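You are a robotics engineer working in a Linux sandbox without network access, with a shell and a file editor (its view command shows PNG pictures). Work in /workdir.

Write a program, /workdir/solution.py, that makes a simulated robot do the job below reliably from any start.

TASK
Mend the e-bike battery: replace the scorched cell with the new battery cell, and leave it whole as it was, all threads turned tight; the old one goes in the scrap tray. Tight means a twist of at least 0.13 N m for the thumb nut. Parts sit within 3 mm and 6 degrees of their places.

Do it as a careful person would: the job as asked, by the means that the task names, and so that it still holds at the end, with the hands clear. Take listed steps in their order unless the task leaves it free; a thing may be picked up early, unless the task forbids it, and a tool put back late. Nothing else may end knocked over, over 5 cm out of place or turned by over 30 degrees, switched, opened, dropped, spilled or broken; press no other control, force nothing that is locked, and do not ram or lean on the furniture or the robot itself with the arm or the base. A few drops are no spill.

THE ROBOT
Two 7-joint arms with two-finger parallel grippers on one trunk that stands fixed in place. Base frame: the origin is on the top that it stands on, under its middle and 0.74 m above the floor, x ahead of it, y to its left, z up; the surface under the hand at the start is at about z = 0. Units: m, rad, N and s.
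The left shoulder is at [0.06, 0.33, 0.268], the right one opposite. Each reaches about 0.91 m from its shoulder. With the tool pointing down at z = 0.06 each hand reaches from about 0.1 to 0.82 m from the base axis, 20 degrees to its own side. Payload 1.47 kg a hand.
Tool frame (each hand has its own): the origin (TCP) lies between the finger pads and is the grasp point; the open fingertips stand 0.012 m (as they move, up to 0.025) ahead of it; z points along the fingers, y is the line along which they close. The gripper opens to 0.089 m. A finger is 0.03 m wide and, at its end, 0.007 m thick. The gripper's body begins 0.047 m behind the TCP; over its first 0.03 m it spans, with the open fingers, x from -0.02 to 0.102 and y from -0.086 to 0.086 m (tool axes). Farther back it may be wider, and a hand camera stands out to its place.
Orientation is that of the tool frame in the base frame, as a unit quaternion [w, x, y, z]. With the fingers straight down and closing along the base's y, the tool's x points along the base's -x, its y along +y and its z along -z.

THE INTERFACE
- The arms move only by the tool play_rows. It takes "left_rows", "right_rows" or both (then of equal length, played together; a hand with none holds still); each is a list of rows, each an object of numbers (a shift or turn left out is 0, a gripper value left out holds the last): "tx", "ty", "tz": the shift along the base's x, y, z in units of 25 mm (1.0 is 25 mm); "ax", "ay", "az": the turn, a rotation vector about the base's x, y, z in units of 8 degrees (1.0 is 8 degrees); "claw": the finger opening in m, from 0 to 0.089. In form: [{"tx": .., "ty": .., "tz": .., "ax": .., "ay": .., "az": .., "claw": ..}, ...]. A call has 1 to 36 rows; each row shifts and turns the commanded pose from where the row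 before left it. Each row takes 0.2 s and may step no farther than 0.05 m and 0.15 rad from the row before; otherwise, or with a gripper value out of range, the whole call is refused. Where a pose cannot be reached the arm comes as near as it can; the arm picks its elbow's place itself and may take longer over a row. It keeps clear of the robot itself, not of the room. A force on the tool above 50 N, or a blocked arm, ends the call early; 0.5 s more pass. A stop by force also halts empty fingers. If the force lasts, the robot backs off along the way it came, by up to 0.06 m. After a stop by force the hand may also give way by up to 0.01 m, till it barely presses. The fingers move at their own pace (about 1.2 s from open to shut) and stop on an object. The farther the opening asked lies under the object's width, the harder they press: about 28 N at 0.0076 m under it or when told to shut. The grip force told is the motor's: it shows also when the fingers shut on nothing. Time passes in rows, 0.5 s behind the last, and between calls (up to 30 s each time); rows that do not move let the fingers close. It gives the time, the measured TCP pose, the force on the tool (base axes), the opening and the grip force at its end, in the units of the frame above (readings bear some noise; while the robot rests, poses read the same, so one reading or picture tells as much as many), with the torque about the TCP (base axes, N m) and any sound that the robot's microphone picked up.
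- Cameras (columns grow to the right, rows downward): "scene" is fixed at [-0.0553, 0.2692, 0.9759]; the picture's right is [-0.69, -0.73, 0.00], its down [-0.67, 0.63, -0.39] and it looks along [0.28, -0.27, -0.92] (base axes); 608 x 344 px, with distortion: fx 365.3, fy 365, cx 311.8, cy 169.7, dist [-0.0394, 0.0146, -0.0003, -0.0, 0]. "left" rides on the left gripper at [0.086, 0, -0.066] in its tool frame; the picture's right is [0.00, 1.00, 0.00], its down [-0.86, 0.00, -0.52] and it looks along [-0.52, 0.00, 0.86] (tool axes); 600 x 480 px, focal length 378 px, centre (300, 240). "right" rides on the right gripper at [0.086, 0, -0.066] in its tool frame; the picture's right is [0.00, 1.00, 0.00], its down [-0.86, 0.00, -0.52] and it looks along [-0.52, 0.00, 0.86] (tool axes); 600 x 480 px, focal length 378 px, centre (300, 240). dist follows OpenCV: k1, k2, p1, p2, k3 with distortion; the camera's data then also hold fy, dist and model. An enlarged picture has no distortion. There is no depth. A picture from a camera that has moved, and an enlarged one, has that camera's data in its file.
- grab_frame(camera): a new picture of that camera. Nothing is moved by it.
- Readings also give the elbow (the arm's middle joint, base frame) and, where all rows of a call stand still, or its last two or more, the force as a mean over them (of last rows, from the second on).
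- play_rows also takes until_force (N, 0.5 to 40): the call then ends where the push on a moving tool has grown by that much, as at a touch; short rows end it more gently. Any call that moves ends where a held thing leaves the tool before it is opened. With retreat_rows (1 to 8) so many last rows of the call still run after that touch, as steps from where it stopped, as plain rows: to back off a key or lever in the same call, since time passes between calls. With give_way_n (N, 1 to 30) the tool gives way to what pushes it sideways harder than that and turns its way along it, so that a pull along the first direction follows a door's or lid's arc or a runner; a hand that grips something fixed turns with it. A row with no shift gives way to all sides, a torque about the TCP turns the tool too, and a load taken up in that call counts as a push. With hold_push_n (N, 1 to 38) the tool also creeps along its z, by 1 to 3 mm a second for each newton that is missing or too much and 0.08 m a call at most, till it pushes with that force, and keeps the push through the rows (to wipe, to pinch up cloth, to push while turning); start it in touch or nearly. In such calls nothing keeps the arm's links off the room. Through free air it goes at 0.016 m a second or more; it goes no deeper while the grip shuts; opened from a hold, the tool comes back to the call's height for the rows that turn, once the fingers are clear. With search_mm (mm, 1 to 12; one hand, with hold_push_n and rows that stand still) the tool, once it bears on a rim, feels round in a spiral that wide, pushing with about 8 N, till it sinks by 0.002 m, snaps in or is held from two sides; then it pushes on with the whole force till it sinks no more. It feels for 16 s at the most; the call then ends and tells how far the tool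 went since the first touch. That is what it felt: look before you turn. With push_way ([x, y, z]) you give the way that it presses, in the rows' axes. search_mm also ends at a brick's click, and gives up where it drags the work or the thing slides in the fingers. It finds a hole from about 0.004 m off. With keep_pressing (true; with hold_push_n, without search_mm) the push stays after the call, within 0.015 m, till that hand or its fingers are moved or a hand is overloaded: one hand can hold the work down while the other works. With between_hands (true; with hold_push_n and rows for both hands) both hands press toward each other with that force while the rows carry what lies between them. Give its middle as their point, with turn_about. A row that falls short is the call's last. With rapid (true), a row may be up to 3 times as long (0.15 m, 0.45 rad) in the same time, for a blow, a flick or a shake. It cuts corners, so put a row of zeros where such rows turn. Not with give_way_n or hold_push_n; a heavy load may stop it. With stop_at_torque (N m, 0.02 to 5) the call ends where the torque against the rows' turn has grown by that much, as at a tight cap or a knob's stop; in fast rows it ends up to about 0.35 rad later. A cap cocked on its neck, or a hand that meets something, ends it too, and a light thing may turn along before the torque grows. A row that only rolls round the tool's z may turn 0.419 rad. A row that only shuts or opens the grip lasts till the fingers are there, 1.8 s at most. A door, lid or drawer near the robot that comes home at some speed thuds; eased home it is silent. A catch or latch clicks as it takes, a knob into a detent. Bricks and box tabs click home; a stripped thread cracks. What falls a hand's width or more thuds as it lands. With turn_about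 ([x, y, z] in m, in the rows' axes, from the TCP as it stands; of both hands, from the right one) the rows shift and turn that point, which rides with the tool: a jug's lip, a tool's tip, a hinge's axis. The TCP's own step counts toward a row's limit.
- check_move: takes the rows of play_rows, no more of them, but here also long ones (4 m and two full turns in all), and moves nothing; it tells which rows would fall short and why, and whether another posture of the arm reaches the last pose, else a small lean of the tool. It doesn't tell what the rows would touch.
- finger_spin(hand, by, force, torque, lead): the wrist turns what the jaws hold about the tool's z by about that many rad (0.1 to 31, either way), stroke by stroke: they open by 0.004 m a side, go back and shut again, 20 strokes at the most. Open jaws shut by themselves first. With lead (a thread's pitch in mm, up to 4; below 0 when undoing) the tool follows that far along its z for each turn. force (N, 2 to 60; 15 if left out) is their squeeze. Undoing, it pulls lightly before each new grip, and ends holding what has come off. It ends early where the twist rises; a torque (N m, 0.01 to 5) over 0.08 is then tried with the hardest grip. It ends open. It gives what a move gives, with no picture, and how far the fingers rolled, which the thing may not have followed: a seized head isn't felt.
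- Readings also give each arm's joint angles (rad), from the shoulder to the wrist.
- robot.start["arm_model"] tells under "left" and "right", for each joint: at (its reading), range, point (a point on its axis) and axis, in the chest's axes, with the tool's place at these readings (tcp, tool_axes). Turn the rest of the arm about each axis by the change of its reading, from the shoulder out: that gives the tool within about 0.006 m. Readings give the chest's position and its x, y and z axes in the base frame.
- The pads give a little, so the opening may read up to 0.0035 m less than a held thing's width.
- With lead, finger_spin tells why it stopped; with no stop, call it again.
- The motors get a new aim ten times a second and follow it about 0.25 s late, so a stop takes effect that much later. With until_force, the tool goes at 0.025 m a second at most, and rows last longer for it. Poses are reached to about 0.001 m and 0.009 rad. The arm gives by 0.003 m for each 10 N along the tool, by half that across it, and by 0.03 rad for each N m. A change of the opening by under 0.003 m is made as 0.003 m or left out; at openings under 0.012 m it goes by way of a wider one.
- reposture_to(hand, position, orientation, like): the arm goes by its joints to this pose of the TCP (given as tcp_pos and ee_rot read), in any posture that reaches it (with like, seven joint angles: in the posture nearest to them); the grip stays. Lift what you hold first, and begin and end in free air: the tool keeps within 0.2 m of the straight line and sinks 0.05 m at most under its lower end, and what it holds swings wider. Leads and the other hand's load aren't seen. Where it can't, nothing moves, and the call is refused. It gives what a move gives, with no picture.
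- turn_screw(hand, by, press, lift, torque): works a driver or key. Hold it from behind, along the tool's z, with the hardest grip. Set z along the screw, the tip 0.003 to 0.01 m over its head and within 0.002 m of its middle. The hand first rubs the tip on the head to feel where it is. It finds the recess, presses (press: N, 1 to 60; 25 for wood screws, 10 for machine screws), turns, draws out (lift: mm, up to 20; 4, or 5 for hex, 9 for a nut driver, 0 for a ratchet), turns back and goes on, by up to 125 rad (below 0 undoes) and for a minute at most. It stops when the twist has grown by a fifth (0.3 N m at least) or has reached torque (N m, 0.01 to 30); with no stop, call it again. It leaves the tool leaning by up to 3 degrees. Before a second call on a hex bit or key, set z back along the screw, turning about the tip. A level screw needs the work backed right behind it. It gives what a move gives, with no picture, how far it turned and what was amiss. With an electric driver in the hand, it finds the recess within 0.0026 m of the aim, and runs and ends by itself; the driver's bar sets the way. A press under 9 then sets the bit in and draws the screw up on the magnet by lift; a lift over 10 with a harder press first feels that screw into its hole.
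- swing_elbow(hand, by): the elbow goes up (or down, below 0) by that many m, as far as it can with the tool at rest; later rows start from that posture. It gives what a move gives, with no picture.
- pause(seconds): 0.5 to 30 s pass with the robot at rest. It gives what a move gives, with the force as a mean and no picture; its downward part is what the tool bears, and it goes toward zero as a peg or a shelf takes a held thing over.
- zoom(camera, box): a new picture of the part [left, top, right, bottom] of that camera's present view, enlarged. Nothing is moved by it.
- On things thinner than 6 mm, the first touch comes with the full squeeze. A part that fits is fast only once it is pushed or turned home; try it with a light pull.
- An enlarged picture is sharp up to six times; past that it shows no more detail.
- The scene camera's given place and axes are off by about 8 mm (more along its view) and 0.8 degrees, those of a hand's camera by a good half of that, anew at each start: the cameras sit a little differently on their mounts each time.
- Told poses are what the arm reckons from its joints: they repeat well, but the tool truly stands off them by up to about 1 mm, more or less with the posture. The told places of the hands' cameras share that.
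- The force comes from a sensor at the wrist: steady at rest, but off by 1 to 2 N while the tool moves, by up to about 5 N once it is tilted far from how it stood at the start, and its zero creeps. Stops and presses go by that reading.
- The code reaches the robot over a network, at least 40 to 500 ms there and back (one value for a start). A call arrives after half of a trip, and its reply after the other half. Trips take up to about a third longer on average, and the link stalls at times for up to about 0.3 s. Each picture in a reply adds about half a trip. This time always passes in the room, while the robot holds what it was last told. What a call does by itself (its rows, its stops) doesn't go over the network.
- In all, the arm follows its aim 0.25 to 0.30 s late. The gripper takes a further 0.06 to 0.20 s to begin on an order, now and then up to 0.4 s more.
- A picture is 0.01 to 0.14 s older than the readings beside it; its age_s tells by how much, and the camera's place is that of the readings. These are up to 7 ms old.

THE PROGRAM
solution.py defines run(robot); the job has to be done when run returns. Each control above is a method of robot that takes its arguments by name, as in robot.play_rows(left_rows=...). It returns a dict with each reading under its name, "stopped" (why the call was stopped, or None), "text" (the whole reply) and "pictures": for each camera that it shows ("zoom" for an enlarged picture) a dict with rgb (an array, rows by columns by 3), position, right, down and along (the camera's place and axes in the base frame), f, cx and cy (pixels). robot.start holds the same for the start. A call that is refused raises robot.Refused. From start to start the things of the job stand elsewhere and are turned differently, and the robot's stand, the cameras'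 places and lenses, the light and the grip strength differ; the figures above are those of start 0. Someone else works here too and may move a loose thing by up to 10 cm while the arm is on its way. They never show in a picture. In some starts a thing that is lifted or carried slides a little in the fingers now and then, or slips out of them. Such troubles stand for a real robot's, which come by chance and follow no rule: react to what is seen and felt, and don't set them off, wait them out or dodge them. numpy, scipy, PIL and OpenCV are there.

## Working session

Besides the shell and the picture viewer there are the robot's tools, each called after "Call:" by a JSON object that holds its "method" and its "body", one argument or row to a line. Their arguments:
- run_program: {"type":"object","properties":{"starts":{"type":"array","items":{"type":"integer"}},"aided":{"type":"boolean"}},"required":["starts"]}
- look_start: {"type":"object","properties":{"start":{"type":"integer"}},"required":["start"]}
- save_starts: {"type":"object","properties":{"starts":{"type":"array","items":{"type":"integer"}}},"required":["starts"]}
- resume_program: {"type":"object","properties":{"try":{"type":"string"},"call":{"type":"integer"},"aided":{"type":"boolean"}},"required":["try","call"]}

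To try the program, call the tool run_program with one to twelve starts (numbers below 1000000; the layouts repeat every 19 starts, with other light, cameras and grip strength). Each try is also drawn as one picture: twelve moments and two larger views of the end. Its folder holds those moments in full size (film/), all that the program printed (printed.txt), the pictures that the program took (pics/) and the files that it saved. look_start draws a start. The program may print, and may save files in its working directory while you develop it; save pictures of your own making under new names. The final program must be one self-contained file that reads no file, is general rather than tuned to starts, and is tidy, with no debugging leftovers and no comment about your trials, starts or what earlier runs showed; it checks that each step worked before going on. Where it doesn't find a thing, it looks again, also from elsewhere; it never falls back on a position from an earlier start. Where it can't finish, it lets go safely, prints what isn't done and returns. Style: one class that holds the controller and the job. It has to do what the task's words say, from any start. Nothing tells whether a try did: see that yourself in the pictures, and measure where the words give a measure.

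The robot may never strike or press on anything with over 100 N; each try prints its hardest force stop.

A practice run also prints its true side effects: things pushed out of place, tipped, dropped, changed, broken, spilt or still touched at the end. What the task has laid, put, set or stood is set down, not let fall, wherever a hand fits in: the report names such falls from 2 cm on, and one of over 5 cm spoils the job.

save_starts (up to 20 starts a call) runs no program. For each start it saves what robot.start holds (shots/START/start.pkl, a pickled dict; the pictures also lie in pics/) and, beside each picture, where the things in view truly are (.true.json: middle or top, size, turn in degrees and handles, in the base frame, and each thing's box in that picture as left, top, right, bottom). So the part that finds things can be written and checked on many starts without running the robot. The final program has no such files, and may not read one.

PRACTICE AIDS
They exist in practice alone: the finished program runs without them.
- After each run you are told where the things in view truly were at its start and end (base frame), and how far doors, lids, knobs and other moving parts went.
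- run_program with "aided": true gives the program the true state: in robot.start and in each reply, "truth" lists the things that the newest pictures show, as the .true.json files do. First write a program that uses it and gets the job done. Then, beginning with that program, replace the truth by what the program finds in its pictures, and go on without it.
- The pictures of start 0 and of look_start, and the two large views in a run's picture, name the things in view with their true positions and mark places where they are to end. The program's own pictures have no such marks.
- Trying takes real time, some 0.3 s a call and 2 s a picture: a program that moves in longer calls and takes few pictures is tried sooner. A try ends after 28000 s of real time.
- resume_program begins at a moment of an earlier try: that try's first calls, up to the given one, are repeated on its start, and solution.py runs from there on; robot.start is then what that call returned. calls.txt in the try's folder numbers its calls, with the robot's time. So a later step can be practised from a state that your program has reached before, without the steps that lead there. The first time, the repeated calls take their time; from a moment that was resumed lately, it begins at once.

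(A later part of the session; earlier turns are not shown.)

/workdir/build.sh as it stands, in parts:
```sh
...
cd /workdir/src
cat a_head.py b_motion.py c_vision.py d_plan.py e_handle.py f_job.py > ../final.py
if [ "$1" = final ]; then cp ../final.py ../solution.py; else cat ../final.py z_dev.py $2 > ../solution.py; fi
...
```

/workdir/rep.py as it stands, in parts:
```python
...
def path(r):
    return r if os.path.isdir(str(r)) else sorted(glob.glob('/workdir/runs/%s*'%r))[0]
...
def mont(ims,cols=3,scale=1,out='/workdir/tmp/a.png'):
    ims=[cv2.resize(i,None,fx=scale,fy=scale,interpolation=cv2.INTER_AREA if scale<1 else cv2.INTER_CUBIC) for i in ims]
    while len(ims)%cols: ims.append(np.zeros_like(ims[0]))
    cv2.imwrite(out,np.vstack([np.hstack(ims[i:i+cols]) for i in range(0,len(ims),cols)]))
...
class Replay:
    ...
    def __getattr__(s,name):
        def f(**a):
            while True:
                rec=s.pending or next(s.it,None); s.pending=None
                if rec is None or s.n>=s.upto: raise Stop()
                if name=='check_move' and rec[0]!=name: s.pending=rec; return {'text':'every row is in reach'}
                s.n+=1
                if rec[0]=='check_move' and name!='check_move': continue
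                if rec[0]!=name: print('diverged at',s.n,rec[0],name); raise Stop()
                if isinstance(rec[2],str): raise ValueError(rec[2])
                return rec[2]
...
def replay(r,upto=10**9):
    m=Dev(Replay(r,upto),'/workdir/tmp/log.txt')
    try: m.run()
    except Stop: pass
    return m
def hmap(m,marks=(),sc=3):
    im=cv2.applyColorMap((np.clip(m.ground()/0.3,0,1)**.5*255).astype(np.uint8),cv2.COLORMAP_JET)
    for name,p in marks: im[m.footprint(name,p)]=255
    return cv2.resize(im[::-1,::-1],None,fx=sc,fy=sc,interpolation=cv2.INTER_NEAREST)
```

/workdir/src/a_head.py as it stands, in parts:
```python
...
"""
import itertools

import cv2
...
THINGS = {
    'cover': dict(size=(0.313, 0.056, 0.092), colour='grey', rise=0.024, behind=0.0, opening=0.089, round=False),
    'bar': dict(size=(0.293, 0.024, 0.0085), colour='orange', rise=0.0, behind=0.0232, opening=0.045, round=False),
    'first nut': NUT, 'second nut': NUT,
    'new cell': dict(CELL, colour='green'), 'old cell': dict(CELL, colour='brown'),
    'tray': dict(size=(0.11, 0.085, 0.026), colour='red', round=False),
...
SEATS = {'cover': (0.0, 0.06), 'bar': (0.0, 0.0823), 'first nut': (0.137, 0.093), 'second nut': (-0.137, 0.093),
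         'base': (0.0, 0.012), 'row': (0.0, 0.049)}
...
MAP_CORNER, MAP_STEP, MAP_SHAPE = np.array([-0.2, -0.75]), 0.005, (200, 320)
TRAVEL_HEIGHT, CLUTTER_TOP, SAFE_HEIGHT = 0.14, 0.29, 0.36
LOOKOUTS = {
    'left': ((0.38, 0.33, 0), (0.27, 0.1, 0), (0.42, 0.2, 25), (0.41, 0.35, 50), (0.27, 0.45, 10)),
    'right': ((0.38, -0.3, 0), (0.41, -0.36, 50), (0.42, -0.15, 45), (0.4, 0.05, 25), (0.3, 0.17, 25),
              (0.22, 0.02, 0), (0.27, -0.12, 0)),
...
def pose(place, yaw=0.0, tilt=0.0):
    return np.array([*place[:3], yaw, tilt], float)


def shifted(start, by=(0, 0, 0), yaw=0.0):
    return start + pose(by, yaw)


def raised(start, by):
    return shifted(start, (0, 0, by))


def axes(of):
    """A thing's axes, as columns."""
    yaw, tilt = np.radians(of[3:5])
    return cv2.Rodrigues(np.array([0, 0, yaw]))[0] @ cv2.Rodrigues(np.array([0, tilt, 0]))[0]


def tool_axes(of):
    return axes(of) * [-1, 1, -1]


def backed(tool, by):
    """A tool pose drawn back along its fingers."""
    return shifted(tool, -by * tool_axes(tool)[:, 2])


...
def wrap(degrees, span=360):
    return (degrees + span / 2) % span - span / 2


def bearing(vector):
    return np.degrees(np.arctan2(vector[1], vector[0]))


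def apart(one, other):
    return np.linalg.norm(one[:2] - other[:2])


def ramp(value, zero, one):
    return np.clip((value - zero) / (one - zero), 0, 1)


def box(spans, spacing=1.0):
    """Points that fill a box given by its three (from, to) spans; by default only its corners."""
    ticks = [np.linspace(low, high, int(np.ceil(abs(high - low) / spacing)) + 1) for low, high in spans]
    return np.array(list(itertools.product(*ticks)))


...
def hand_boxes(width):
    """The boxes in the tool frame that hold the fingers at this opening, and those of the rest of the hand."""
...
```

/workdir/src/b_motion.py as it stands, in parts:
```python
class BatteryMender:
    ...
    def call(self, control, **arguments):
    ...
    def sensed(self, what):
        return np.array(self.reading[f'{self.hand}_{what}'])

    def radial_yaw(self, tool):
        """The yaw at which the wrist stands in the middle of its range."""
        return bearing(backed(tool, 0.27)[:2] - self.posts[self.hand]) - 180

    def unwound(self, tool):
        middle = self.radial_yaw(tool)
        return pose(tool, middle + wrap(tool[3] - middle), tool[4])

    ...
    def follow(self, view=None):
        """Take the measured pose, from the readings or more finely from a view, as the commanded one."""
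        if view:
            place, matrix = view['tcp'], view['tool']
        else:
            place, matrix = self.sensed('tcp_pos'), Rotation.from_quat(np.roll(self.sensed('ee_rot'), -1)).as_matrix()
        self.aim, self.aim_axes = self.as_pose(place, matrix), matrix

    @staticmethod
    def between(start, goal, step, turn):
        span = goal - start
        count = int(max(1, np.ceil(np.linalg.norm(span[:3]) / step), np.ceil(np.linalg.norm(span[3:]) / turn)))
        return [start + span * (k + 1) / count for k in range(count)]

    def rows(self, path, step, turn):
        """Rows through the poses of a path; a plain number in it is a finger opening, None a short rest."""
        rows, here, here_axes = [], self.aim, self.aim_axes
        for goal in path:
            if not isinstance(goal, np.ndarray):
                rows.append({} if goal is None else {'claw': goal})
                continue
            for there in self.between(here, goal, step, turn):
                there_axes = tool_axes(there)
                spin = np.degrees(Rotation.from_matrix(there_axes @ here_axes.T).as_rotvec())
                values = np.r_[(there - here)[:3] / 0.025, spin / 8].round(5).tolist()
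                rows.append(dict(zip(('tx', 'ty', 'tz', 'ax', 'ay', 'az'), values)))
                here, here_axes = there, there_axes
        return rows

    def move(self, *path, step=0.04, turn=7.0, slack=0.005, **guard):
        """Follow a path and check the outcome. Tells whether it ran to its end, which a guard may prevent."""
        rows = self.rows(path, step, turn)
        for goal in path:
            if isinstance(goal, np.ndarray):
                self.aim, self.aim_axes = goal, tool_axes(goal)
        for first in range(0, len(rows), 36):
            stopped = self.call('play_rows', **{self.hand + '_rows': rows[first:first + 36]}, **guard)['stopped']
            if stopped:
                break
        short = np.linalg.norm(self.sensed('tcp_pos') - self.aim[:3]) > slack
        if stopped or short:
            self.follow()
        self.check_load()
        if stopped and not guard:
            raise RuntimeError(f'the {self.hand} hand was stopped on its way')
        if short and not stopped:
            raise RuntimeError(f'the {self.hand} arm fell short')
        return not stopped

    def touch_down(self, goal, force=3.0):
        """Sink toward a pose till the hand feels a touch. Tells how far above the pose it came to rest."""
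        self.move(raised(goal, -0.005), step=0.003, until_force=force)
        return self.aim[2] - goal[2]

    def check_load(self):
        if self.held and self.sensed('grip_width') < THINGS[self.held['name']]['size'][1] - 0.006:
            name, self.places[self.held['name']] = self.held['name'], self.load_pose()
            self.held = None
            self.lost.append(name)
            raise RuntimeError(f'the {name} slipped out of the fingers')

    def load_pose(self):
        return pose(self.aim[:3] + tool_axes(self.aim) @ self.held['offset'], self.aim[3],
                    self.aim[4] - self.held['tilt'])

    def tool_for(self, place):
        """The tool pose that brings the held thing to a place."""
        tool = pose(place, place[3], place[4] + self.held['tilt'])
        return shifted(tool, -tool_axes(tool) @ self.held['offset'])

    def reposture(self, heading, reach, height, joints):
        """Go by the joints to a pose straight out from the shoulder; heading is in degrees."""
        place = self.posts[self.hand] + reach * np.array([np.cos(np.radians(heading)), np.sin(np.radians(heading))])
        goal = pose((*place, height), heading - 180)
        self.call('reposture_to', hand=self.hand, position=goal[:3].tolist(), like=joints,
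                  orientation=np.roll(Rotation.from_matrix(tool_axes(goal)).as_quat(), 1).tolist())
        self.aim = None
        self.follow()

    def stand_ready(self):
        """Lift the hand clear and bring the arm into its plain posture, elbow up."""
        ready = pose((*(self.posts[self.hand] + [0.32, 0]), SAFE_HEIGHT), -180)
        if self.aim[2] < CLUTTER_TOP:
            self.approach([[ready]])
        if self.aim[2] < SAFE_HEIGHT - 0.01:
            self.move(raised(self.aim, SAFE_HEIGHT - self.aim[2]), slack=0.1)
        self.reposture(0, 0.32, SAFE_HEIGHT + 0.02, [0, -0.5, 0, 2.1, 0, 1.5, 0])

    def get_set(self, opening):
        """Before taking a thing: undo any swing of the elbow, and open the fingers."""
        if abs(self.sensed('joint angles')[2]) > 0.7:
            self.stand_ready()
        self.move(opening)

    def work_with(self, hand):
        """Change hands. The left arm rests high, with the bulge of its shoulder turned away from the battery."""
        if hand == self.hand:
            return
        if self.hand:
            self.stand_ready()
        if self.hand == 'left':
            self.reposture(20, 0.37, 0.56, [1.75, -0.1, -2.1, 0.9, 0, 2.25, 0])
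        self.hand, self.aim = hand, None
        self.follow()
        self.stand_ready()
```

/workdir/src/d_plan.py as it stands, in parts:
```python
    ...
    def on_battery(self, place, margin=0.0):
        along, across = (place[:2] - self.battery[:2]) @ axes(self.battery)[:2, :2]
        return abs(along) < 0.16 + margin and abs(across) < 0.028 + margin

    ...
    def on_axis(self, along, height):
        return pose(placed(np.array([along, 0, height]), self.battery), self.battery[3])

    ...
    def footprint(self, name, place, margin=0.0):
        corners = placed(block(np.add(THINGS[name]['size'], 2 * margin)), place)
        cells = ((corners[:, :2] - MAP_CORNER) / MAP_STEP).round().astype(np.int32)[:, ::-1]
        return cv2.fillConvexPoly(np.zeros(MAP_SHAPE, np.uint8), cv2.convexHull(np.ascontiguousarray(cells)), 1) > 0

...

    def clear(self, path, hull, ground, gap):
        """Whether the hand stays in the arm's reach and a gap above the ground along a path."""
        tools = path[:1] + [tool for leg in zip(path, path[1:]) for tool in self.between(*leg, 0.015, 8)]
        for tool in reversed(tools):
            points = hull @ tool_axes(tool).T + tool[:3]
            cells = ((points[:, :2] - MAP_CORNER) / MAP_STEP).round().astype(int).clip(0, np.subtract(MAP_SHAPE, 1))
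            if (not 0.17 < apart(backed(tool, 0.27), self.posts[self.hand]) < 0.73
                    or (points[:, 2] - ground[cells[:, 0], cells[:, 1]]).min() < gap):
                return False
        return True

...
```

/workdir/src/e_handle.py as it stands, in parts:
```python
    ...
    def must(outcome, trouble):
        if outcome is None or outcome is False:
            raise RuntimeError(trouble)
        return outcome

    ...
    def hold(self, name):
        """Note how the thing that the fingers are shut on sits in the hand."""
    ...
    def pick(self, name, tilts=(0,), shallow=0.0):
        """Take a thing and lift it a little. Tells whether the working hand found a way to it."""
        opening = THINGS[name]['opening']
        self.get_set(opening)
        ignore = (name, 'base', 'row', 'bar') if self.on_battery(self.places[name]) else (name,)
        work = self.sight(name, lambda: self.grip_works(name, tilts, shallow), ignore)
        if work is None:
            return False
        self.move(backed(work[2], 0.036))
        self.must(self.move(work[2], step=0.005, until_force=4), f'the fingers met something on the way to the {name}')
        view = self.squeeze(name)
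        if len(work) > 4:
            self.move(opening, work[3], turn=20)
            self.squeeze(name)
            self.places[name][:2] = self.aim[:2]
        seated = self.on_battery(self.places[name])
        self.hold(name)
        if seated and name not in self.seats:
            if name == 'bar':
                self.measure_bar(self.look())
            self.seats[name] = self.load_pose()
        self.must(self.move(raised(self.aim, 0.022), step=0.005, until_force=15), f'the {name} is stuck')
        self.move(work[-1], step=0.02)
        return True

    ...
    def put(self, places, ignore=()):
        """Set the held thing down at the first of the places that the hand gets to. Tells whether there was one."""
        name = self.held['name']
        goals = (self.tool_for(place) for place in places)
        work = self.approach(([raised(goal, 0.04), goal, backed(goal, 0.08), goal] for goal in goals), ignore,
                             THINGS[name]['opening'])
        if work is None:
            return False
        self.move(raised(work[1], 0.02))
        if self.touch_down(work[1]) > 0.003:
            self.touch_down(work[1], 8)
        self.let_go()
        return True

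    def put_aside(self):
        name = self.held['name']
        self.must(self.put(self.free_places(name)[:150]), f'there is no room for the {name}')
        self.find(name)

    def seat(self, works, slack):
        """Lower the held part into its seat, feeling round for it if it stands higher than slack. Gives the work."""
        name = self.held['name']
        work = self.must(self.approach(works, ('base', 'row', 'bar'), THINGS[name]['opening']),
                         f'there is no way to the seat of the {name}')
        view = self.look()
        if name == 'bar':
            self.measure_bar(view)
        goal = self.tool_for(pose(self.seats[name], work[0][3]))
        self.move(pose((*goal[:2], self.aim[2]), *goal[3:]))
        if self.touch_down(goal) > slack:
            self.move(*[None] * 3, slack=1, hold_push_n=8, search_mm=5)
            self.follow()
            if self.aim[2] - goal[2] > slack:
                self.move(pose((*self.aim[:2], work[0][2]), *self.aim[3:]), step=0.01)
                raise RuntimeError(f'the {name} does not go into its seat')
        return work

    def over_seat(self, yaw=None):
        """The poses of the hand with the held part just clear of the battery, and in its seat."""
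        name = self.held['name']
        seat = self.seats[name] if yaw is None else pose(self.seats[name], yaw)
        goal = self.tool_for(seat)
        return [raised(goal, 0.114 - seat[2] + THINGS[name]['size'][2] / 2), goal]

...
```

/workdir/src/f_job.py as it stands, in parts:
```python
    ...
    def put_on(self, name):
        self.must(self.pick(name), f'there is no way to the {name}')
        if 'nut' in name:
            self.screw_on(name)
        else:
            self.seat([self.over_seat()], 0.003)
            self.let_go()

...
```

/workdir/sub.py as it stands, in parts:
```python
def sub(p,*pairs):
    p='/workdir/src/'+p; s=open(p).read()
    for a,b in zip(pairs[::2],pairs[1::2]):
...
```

View /workdir/runs/022_start3/film.png

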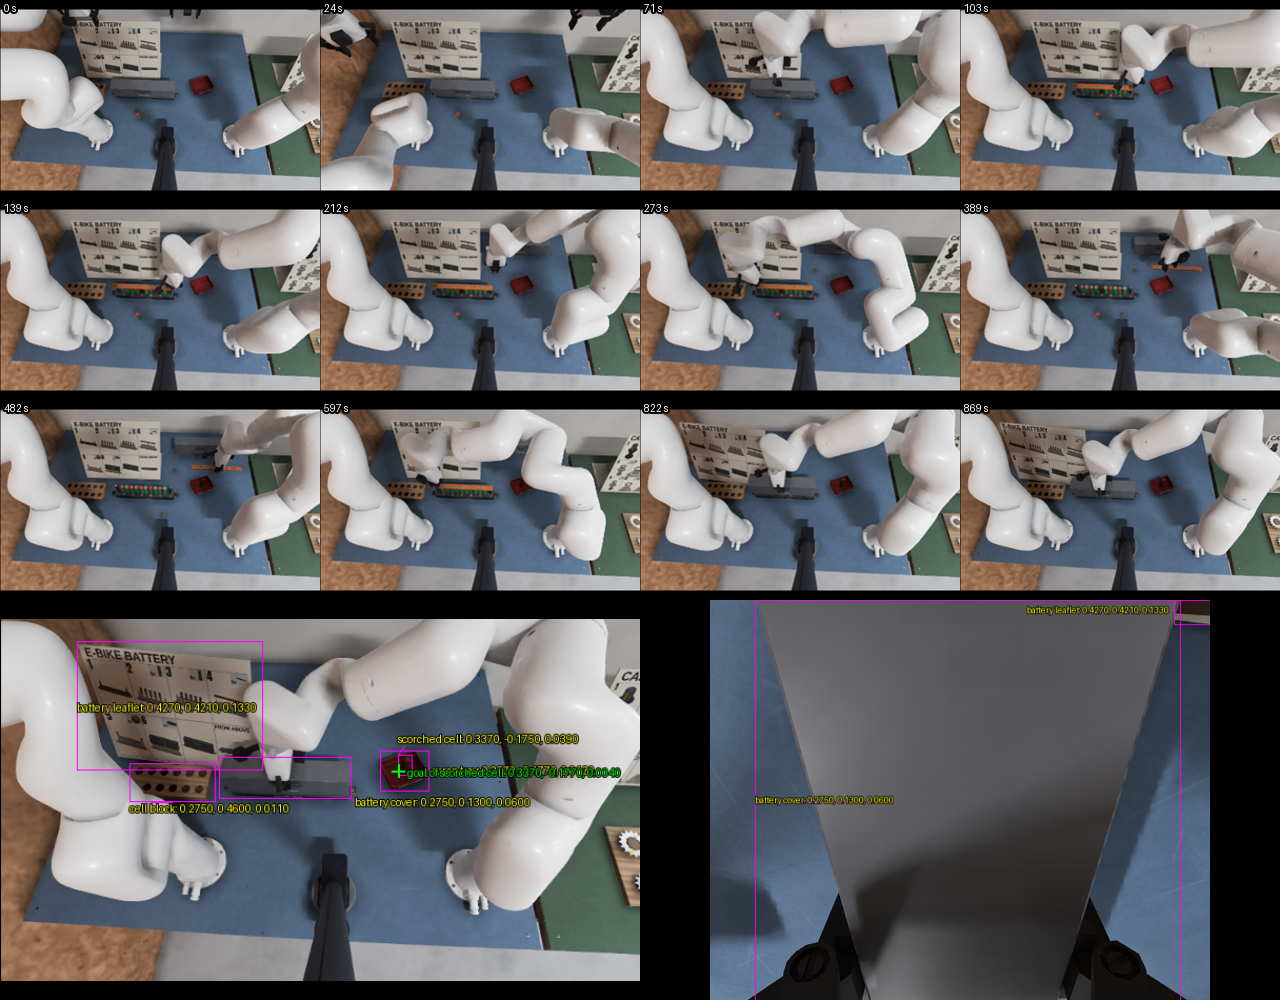

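```bash
cd /workdir && python - <<'EOF'
from sub import sub
p='src/d_plan.py'; s=open(p).read()
i=s.index("    def clear(self, path")
s=s[:i]+'''    @staticmethod
    def floor(tool, hull, ground):
        """How low the TCP can go at a pose."""
        points = hull @ tool_axes(tool).T
        return (ground[map_cells(points[:, :2] + tool[:2])] - points[:, 2]).max()

    def clear(self, path, hull, ground, gap):
        """Whether the hand stays in the arm's reach and a gap above the ground along a path."""
        tools = path[:1] + [tool for leg in zip(path, path[1:]) for tool in self.between(*leg, 0.015, 8)]
        for tool in reversed(tools):
            wrist = backed(tool, WRIST)[:3] - [*self.posts[self.hand], SHOULDER]
            if np.hypot(*wrist[:2]) < 0.17 or np.linalg.norm(wrist) > 0.73 or tool[2] - self.floor(tool, hull, ground) < gap:
                return False
        return True

    def travel_costs(self, hull, ground, tilt):
        """For each yaw and each node of a coarse map, the cost of getting there by a short, low way within reach."""
        nodes, rim = self.grid[::NODE, ::NODE], 70
        padded, tolls = np.pad(ground, rim, 'edge'), []
        for yaw in YAWS:
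            tool = pose((0, 0, 0), yaw, tilt)
            points = hull @ tool_axes(tool).T
            points = points[np.argsort(points[:, 2])]
            cells, lowest = np.unique((points[:, :2] / MAP_STEP / 2).round().astype(int) * 2 + rim, axis=0, return_index=True)
            floor = np.zeros(nodes.shape[:2], np.float32)
            for (i, j), z in zip(cells, points[lowest, 2]):
                np.maximum(floor, padded[i:i + MAP_SHAPE[0]:NODE, j:j + MAP_SHAPE[1]:NODE] - z, out=floor)
            climb = (np.maximum(floor + points[0, 2] - (0 if self.held else 0.1), 0) / 0.05) ** 2
            x, y = np.moveaxis(nodes + backed(tool, WRIST)[:2] - self.posts[self.hand], -1, 0)
            stretch = np.hypot(np.hypot(x, y), floor + 0.03 + backed(tool, WRIST)[2] - SHOULDER)
            tolls.append(1 + climb + 0.3 * ndimage.maximum_filter(climb, 3) + 30 * (np.hypot(x, y) < 0.24)
                         + 30 * (stretch > 0.7) + 300 * (np.abs(yaw - bearing((x, y)) + 180) > 170))
        tolls, costs = np.array(tolls, np.float32), np.full(np.shape(tolls), np.inf, np.float32)
        costs[node_at(self.aim)] = 0
        for _ in range(100):
            costs = np.minimum(costs, ndimage.minimum_filter(costs, 3) + tolls)
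        return costs

    def cheapest_way(self, goal, costs):
        """The smoothed chain of poses that leads from the hand to a goal at the least cost."""
        chain, home = [np.array(node_at(goal))], node_at(self.aim)
        while 0 < costs[tuple(chain[-1])] < np.inf:
            around = (chain[-1] + box([(-1, 1)] * 3).astype(int)).clip(0, np.subtract(costs.shape, 1))
            chain.append(around[np.argmin(costs[tuple(around.T)] + 0.01 * np.linalg.norm(around - home, axis=1))])
        chain = ndimage.uniform_filter1d(np.array(chain[::-1], float), 3, axis=0, mode='nearest')
        tilts = np.linspace(self.aim[4], goal[4], len(chain))
        return [self.aim, *(pose((*(MAP_CORNER + NODE * MAP_STEP * node[1:]), 0), np.interp(node[0], range(len(YAWS)), YAWS), tilt)
                            for node, tilt in zip(chain[1:-1], tilts[1:])), goal]

    def lifted(self, corners, hull, ground):
        """Poses a row apart through the corners of a way. A load rises late and sinks early, so it is carried low."""
        start, goal, legs = corners[0], corners[-1], np.diff(corners, axis=0)
        rows = np.maximum(np.linalg.norm(legs[:, :2], axis=1) / self.pace(), np.linalg.norm(legs[:, 3:], axis=1) / TURN)
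        marks = np.r_[0, np.cumsum(rows + 1e-6)]
        samples = np.linspace(0, marks[-1], 2 * int(np.ceil(marks[-1])) + 1)
        tools = np.stack([np.interp(samples, marks, values) for values in np.transpose(corners)], 1)
        needs = ndimage.maximum_filter1d([self.floor(tool, hull, ground) + 0.015 for tool in tools], 5)
        if not self.held:
            needs = np.maximum(needs, np.linspace(start[2], goal[2], len(needs))).clip(TRAVEL_HEIGHT * (apart(start, goal) > 0.02))
        needs[[0, -1]] = np.maximum(needs[[0, -1]], [start[2], goal[2]])
        tools[:, 2] = np.minimum(np.maximum.accumulate(needs), np.maximum.accumulate(needs[::-1])[::-1])
        return [*tools[::2], goal]

    def routes(self, goal, hull, ground, costs):
        """Ways from the hand's pose to a goal. The straight one comes first unless it has to climb."""
        straight = self.lifted([self.aim, goal], hull, ground)
        level = max(tool[2] for tool in straight) < max(straight[0][2], straight[-2][2]) + 0.03
        if level:
            yield straight
        yield self.lifted(self.cheapest_way(goal, costs((self.aim[4] + goal[4]) // 10 * 5)), hull, ground)
        if not level:
            yield straight

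    def reachable(self, path):
        """The robot's own word on a path: True, False, or None if its last pose is beyond the arm altogether."""
        rows = next(rows for rows in (self.rows(path, 0.05 * k, 20 * k) for k in range(1, 20)) if len(rows) <= 36)
        text = self.call('check_move', **{self.hand + '_rows': rows})['text']
        return None if 'no clear posture' in text else 'fall short' not in text

    def approach(self, works, ignore=(), opening=None):
        """Go to the start of the first work, a list of poses, that is clear and in reach, and give that work.

        The things named in ignore are no obstacle to the work itself, which is tested at the given opening.
        On the way, the hand keeps above any place that the tray or the new cell may have been moved to.
        """
        hull, ground = self.hull(self.sensed('grip_width')), self.ground()
        work_hull, work_ground = self.hull(opening) if opening else hull, self.ground(ignore)
        wary = np.max([ground] + [THINGS[name]['size'][2] * self.footprint(name, place, 0.1) for name, place
                                  in self.places.items() if name in ('tray', 'new cell') and name not in ignore], axis=0)
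        costs = functools.lru_cache(lambda tilt: self.travel_costs(hull, wary, tilt))
        for work in works:
            work = [shifted(tool, yaw=self.unwound(work[0])[3] - work[0][3]) for tool in work]
            if not self.clear(work, work_hull, work_ground, -0.001) or not self.clear(work[:1], hull, ground, 0.006):
                continue
            for way in self.routes(work[0], hull, wary, costs):
                verdict = self.reachable(way[:-2:len(way) // 16 + 1] + way[-2:] + work[1:])
                if verdict:
                    self.move(way[0], None, *way[1:-1], None, way[-1])
                    return work
                if verdict is None:
                    break
        return None

    def free_places(self, name):
        """Places on the table to set a thing down at, best first: roomy, away from loose things, near the battery."""
        thing, ground = THINGS[name], self.ground()
        length, width, height = thing['size']
        if 'nut' in name and self.on_battery(self.places['bar']):
            for lane in itertools.islice(self.free_places('bar'), 1):
                ground = np.maximum(ground, 0.01 * self.footprint('bar', lane, 0.02))
        loose = np.any([self.footprint(*entry) for entry in self.places.items() if not self.on_battery(entry[1])], axis=0)
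        room, leeway = (ndimage.distance_transform_edt(free) * MAP_STEP for free in (ground == 0, ~loose))
        merit = np.where(room > width / 2 + 0.015, ramp(room - width / 2, 0, 0.06) + 0.6 * ramp(leeway, 0, 0.15), -np.inf)
        spots = self.grid[::2, ::2].reshape(-1, 2)
        spots = spots[(np.abs(np.linalg.norm(spots - self.posts['right'], axis=1) - 0.45) < 0.16) & (spots[:, 0] > 0.1)]
        yaws = self.battery[3] + np.arange(-180, 180, 15)
        spines = np.linspace(-0.5, 0.5, 15)[:, None] * (length - width) * [[axes(pose((0, 0, 0), yaw))[:2, 0]] for yaw in yaws]
        wound = np.abs(wrap(yaws - bearing((spots - self.posts[self.hand]).T)[:, None] + 180))
        worth = (merit[map_cells(spots[:, None, None] + spines)].min(axis=2) - 9 * ramp(wound, 110, 170)
                 - 1.5 * np.linalg.norm(spots - self.battery[:2], axis=1)[:, None]
                 - (wound / 1000 if thing['round'] else np.abs(yaws - self.battery[3]) / 400))
        hull, tried = np.concatenate([box(spans, 0.012) for spans in sum(hand_boxes(thing['opening']), [])]), []
        for index in np.argsort(-worth, axis=None)[:(worth > -3).sum()]:
            place = pose((*spots[index // len(yaws)], height / 2), yaws[index % len(yaws)])
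            if (self.floor(place, hull, ground) < height / 2 + thing['rise'] + thing['behind']
                    and all(apart(place, other) > 0.04 or abs(wrap(place[3] - other[3])) > 40 for other in tried)):
                tried.append(place)
                yield place

'''
open(p,'w').write(s)
sub('a_head.py',"import itertools\n","import functools\nimport itertools\n",
"TRAVEL_HEIGHT, CLUTTER_TOP, SAFE_HEIGHT = 0.14, 0.29, 0.36\n","""TRAVEL_HEIGHT, CLUTTER_TOP, SAFE_HEIGHT = 0.14, 0.29, 0.36
NODE, YAWS = 4, np.arange(-495, 136, 15)
WRIST, SHOULDER, TURN = 0.27, 0.268, 7.0
""",
'''def box(spans''','''def map_cells(points):
    cells = ((points - MAP_CORNER) / MAP_STEP).round().astype(int).clip(0, np.subtract(MAP_SHAPE, 1))
    return cells[..., 0], cells[..., 1]


def node_at(tool):
    return (np.abs(YAWS - tool[3]).argmin(), *np.array(map_cells(tool[:2] + NODE * MAP_STEP / 2)) // NODE)


def box(spans''')
sub('b_motion.py',"backed(tool, 0.27)","backed(tool, WRIST)",
"    def move(self, *path, step=0.04, turn=7.0, slack=0.005, **guard):","""    def pace(self):
        return 0.025 if self.held else 0.04

    def move(self, *path, step=None, turn=TURN, slack=0.005, **guard):""",
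"rows = self.rows(path, step, turn)","rows = self.rows(path, step or self.pace(), turn)",
"""        count = int(max(1, np.ceil(np.linalg.norm(span[:3]) / step), np.ceil(np.linalg.norm(span[3:]) / turn)))
""","""        count = int(np.ceil(max(1, np.linalg.norm(span[:3]) / step - 0.1, np.linalg.norm(span[3:]) / turn - 0.02)))
""")
sub('e_handle.py',
"step=0.005, until_force=15), f'the {name} is stuck')","step=0.005, until_force=38), f'the {name} is stuck')",
"([raised(goal, 0.04), goal,","([raised(goal, 0.035 if ignore else 0.02), goal,",
"        self.move(raised(work[1], 0.02))\n","",
"self.must(self.put(self.free_places(name)[:150]), f'there is no room for the {name}')","self.must(self.put(itertools.islice(self.free_places(name), 80)), f'there is no room for the {name}')",
"self.approach(works, ('base', 'row', 'bar'), THINGS","self.approach(works, tuple(SEATS), THINGS",
"ignore = (name, 'base', 'row', 'bar') if","ignore = (name, *SEATS) if",
'''    def over_seat(self''','''    def press_home(self):
        """Push the held cover down till it snaps in."""
        self.move(raised(self.aim, -0.03), step=0.003, slack=1, until_force=33)
        self.follow()
        self.must('snap' in self.reading['text'] or bool(self.load_pose()[2] < self.seats['cover'][2] + 0.0013),
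                  'the cover does not snap in')

    def over_seat(self''')
sub('f_job.py','''            self.seat([self.over_seat()], 0.003)
''','''            self.seat([self.over_seat()], 0.0045 if name == 'cover' else 0.003)
            if name == 'cover':
                self.press_home()
''')
EOF
./build.sh; cat > tmp/p1.py <<'EOF'
import sys; sys.path.insert(0,'/workdir')
from rep import *
import time
class Sim:
    """kinematic stand-in"""
    Refused=ValueError
    def check_move(s,**a): return {'text':'every row is in reach'}
def dry(m):
    m.trail=[]
    def move(*path,**k):
        for g in path:
            if isinstance(g,np.ndarray): m.aim,m.aim_axes=g,tool_axes(g); m.trail.append(g)
        return True
    m.move=move; m.robot=Sim()
ims=[]
for r in sys.argv[1:]:
    m=replay(r,34); dry(m); marks=[]; trails=[]
    m.places.update({n:m.on_axis(*SEATS[n]) for n in('bar','first nut','second nut')})
    for name in('cover','first nut','second nut','bar'):
        T=THINGS[name]; m.aim=raised(m.places[name],T['rise']+T['behind']); m.aim_axes=tool_axes(m.aim); m.hold(name); m.aim=raised(m.aim,.022)
        m.reading=dict(m.reading,right_grip_width=T['size'][1]); m.trail=[]; t=time.time()
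        goals=(m.tool_for(p) for p in m.free_places(name))
        w=m.approach(([raised(g,.02),g] for g in goals),(),T['opening']); m.aim=w[1]
        print(r,name,w[1],len(m.trail),'max z %.3f'%max(g[2] for g in m.trail),'%.1fs'%(time.time()-t)); trails.append(m.trail)
        m.places[name],m.held=m.load_pose(),None
    im=hmap(m)
    for tr in trails:
        for g in tr:
            c=((np.array(MAP_SHAPE)-(g[:2]-MAP_CORNER)/MAP_STEP)*3)[::-1]; d=-axes(g)[1::-1,0]*10
            cv2.line(im,tuple(c.astype(int).tolist()),tuple((c+d).astype(int).tolist()),(255,255,255) if g[2]<.13 else (255,0,255),1)
    ims.append(im[20:560,0:900])
mont(ims,2,0.9)
EOF
python tmp/p1.py 021_start1 021_start2 021_start3 021_start5
```

```text
1096 final.py
021_start1 cover [  0.38     0.03     0.07   -90.0504   0.    ] 7 max z 0.184 0.1s
021_start1 first nut [   0.35     -0.28      0.0275 -165.0504    0.    ] 13 max z 0.141 0.1s
021_start1 second nut [   0.51     -0.27      0.0275 -165.0504    0.    ] 49 max z 0.141 0.5s
021_start1 bar [  0.15     0.1      0.0274 -90.0504   0.    ] 8 max z 0.140 0.1s
021_start2 cover [  0.39    -0.35     0.07   -74.5374   0.    ] 18 max z 0.184 0.1s
021_start2 first nut [   0.57     -0.33      0.0275 -179.5374    0.    ] 31 max z 0.141 0.5s
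021_start2 second nut [  0.19    -0.05     0.0275 -44.5374   0.    ] 12 max z 0.141 0.3s
021_start2 bar [  0.17     0.17     0.0274 -89.5374   0.    ] 10 max z 0.140 0.1s
021_start3 cover [  0.55    -0.18     0.07   -90.3408   0.    ] 37 max z 0.184 0.5s
021_start3 first nut [   0.42     -0.04      0.0275 -150.3408    0.    ] 11 max z 0.188 0.1s
021_start3 second nut [   0.15      0.22      0.0275 -105.3408    0.    ] 8 max z 0.141 0.1s
021_start3 bar [  0.18    -0.06     0.0274 -90.3408   0.    ] 11 max z 0.140 0.1s
021_start5 cover [  0.14     0.07     0.07   -90.1278   0.    ] 10 max z 0.184 0.1s
021_start5 first nut [   0.39      0.18      0.0275 -105.1278    0.    ] 10 max z 0.141 0.1s
021_start5 second nut [   0.42     -0.04      0.0275 -135.1278    0.    ] 18 max z 0.148 0.1s
021_start5 bar [  0.59    -0.14     0.0274 -90.1278   0.    ] 20 max z 0.162 0.1s
```

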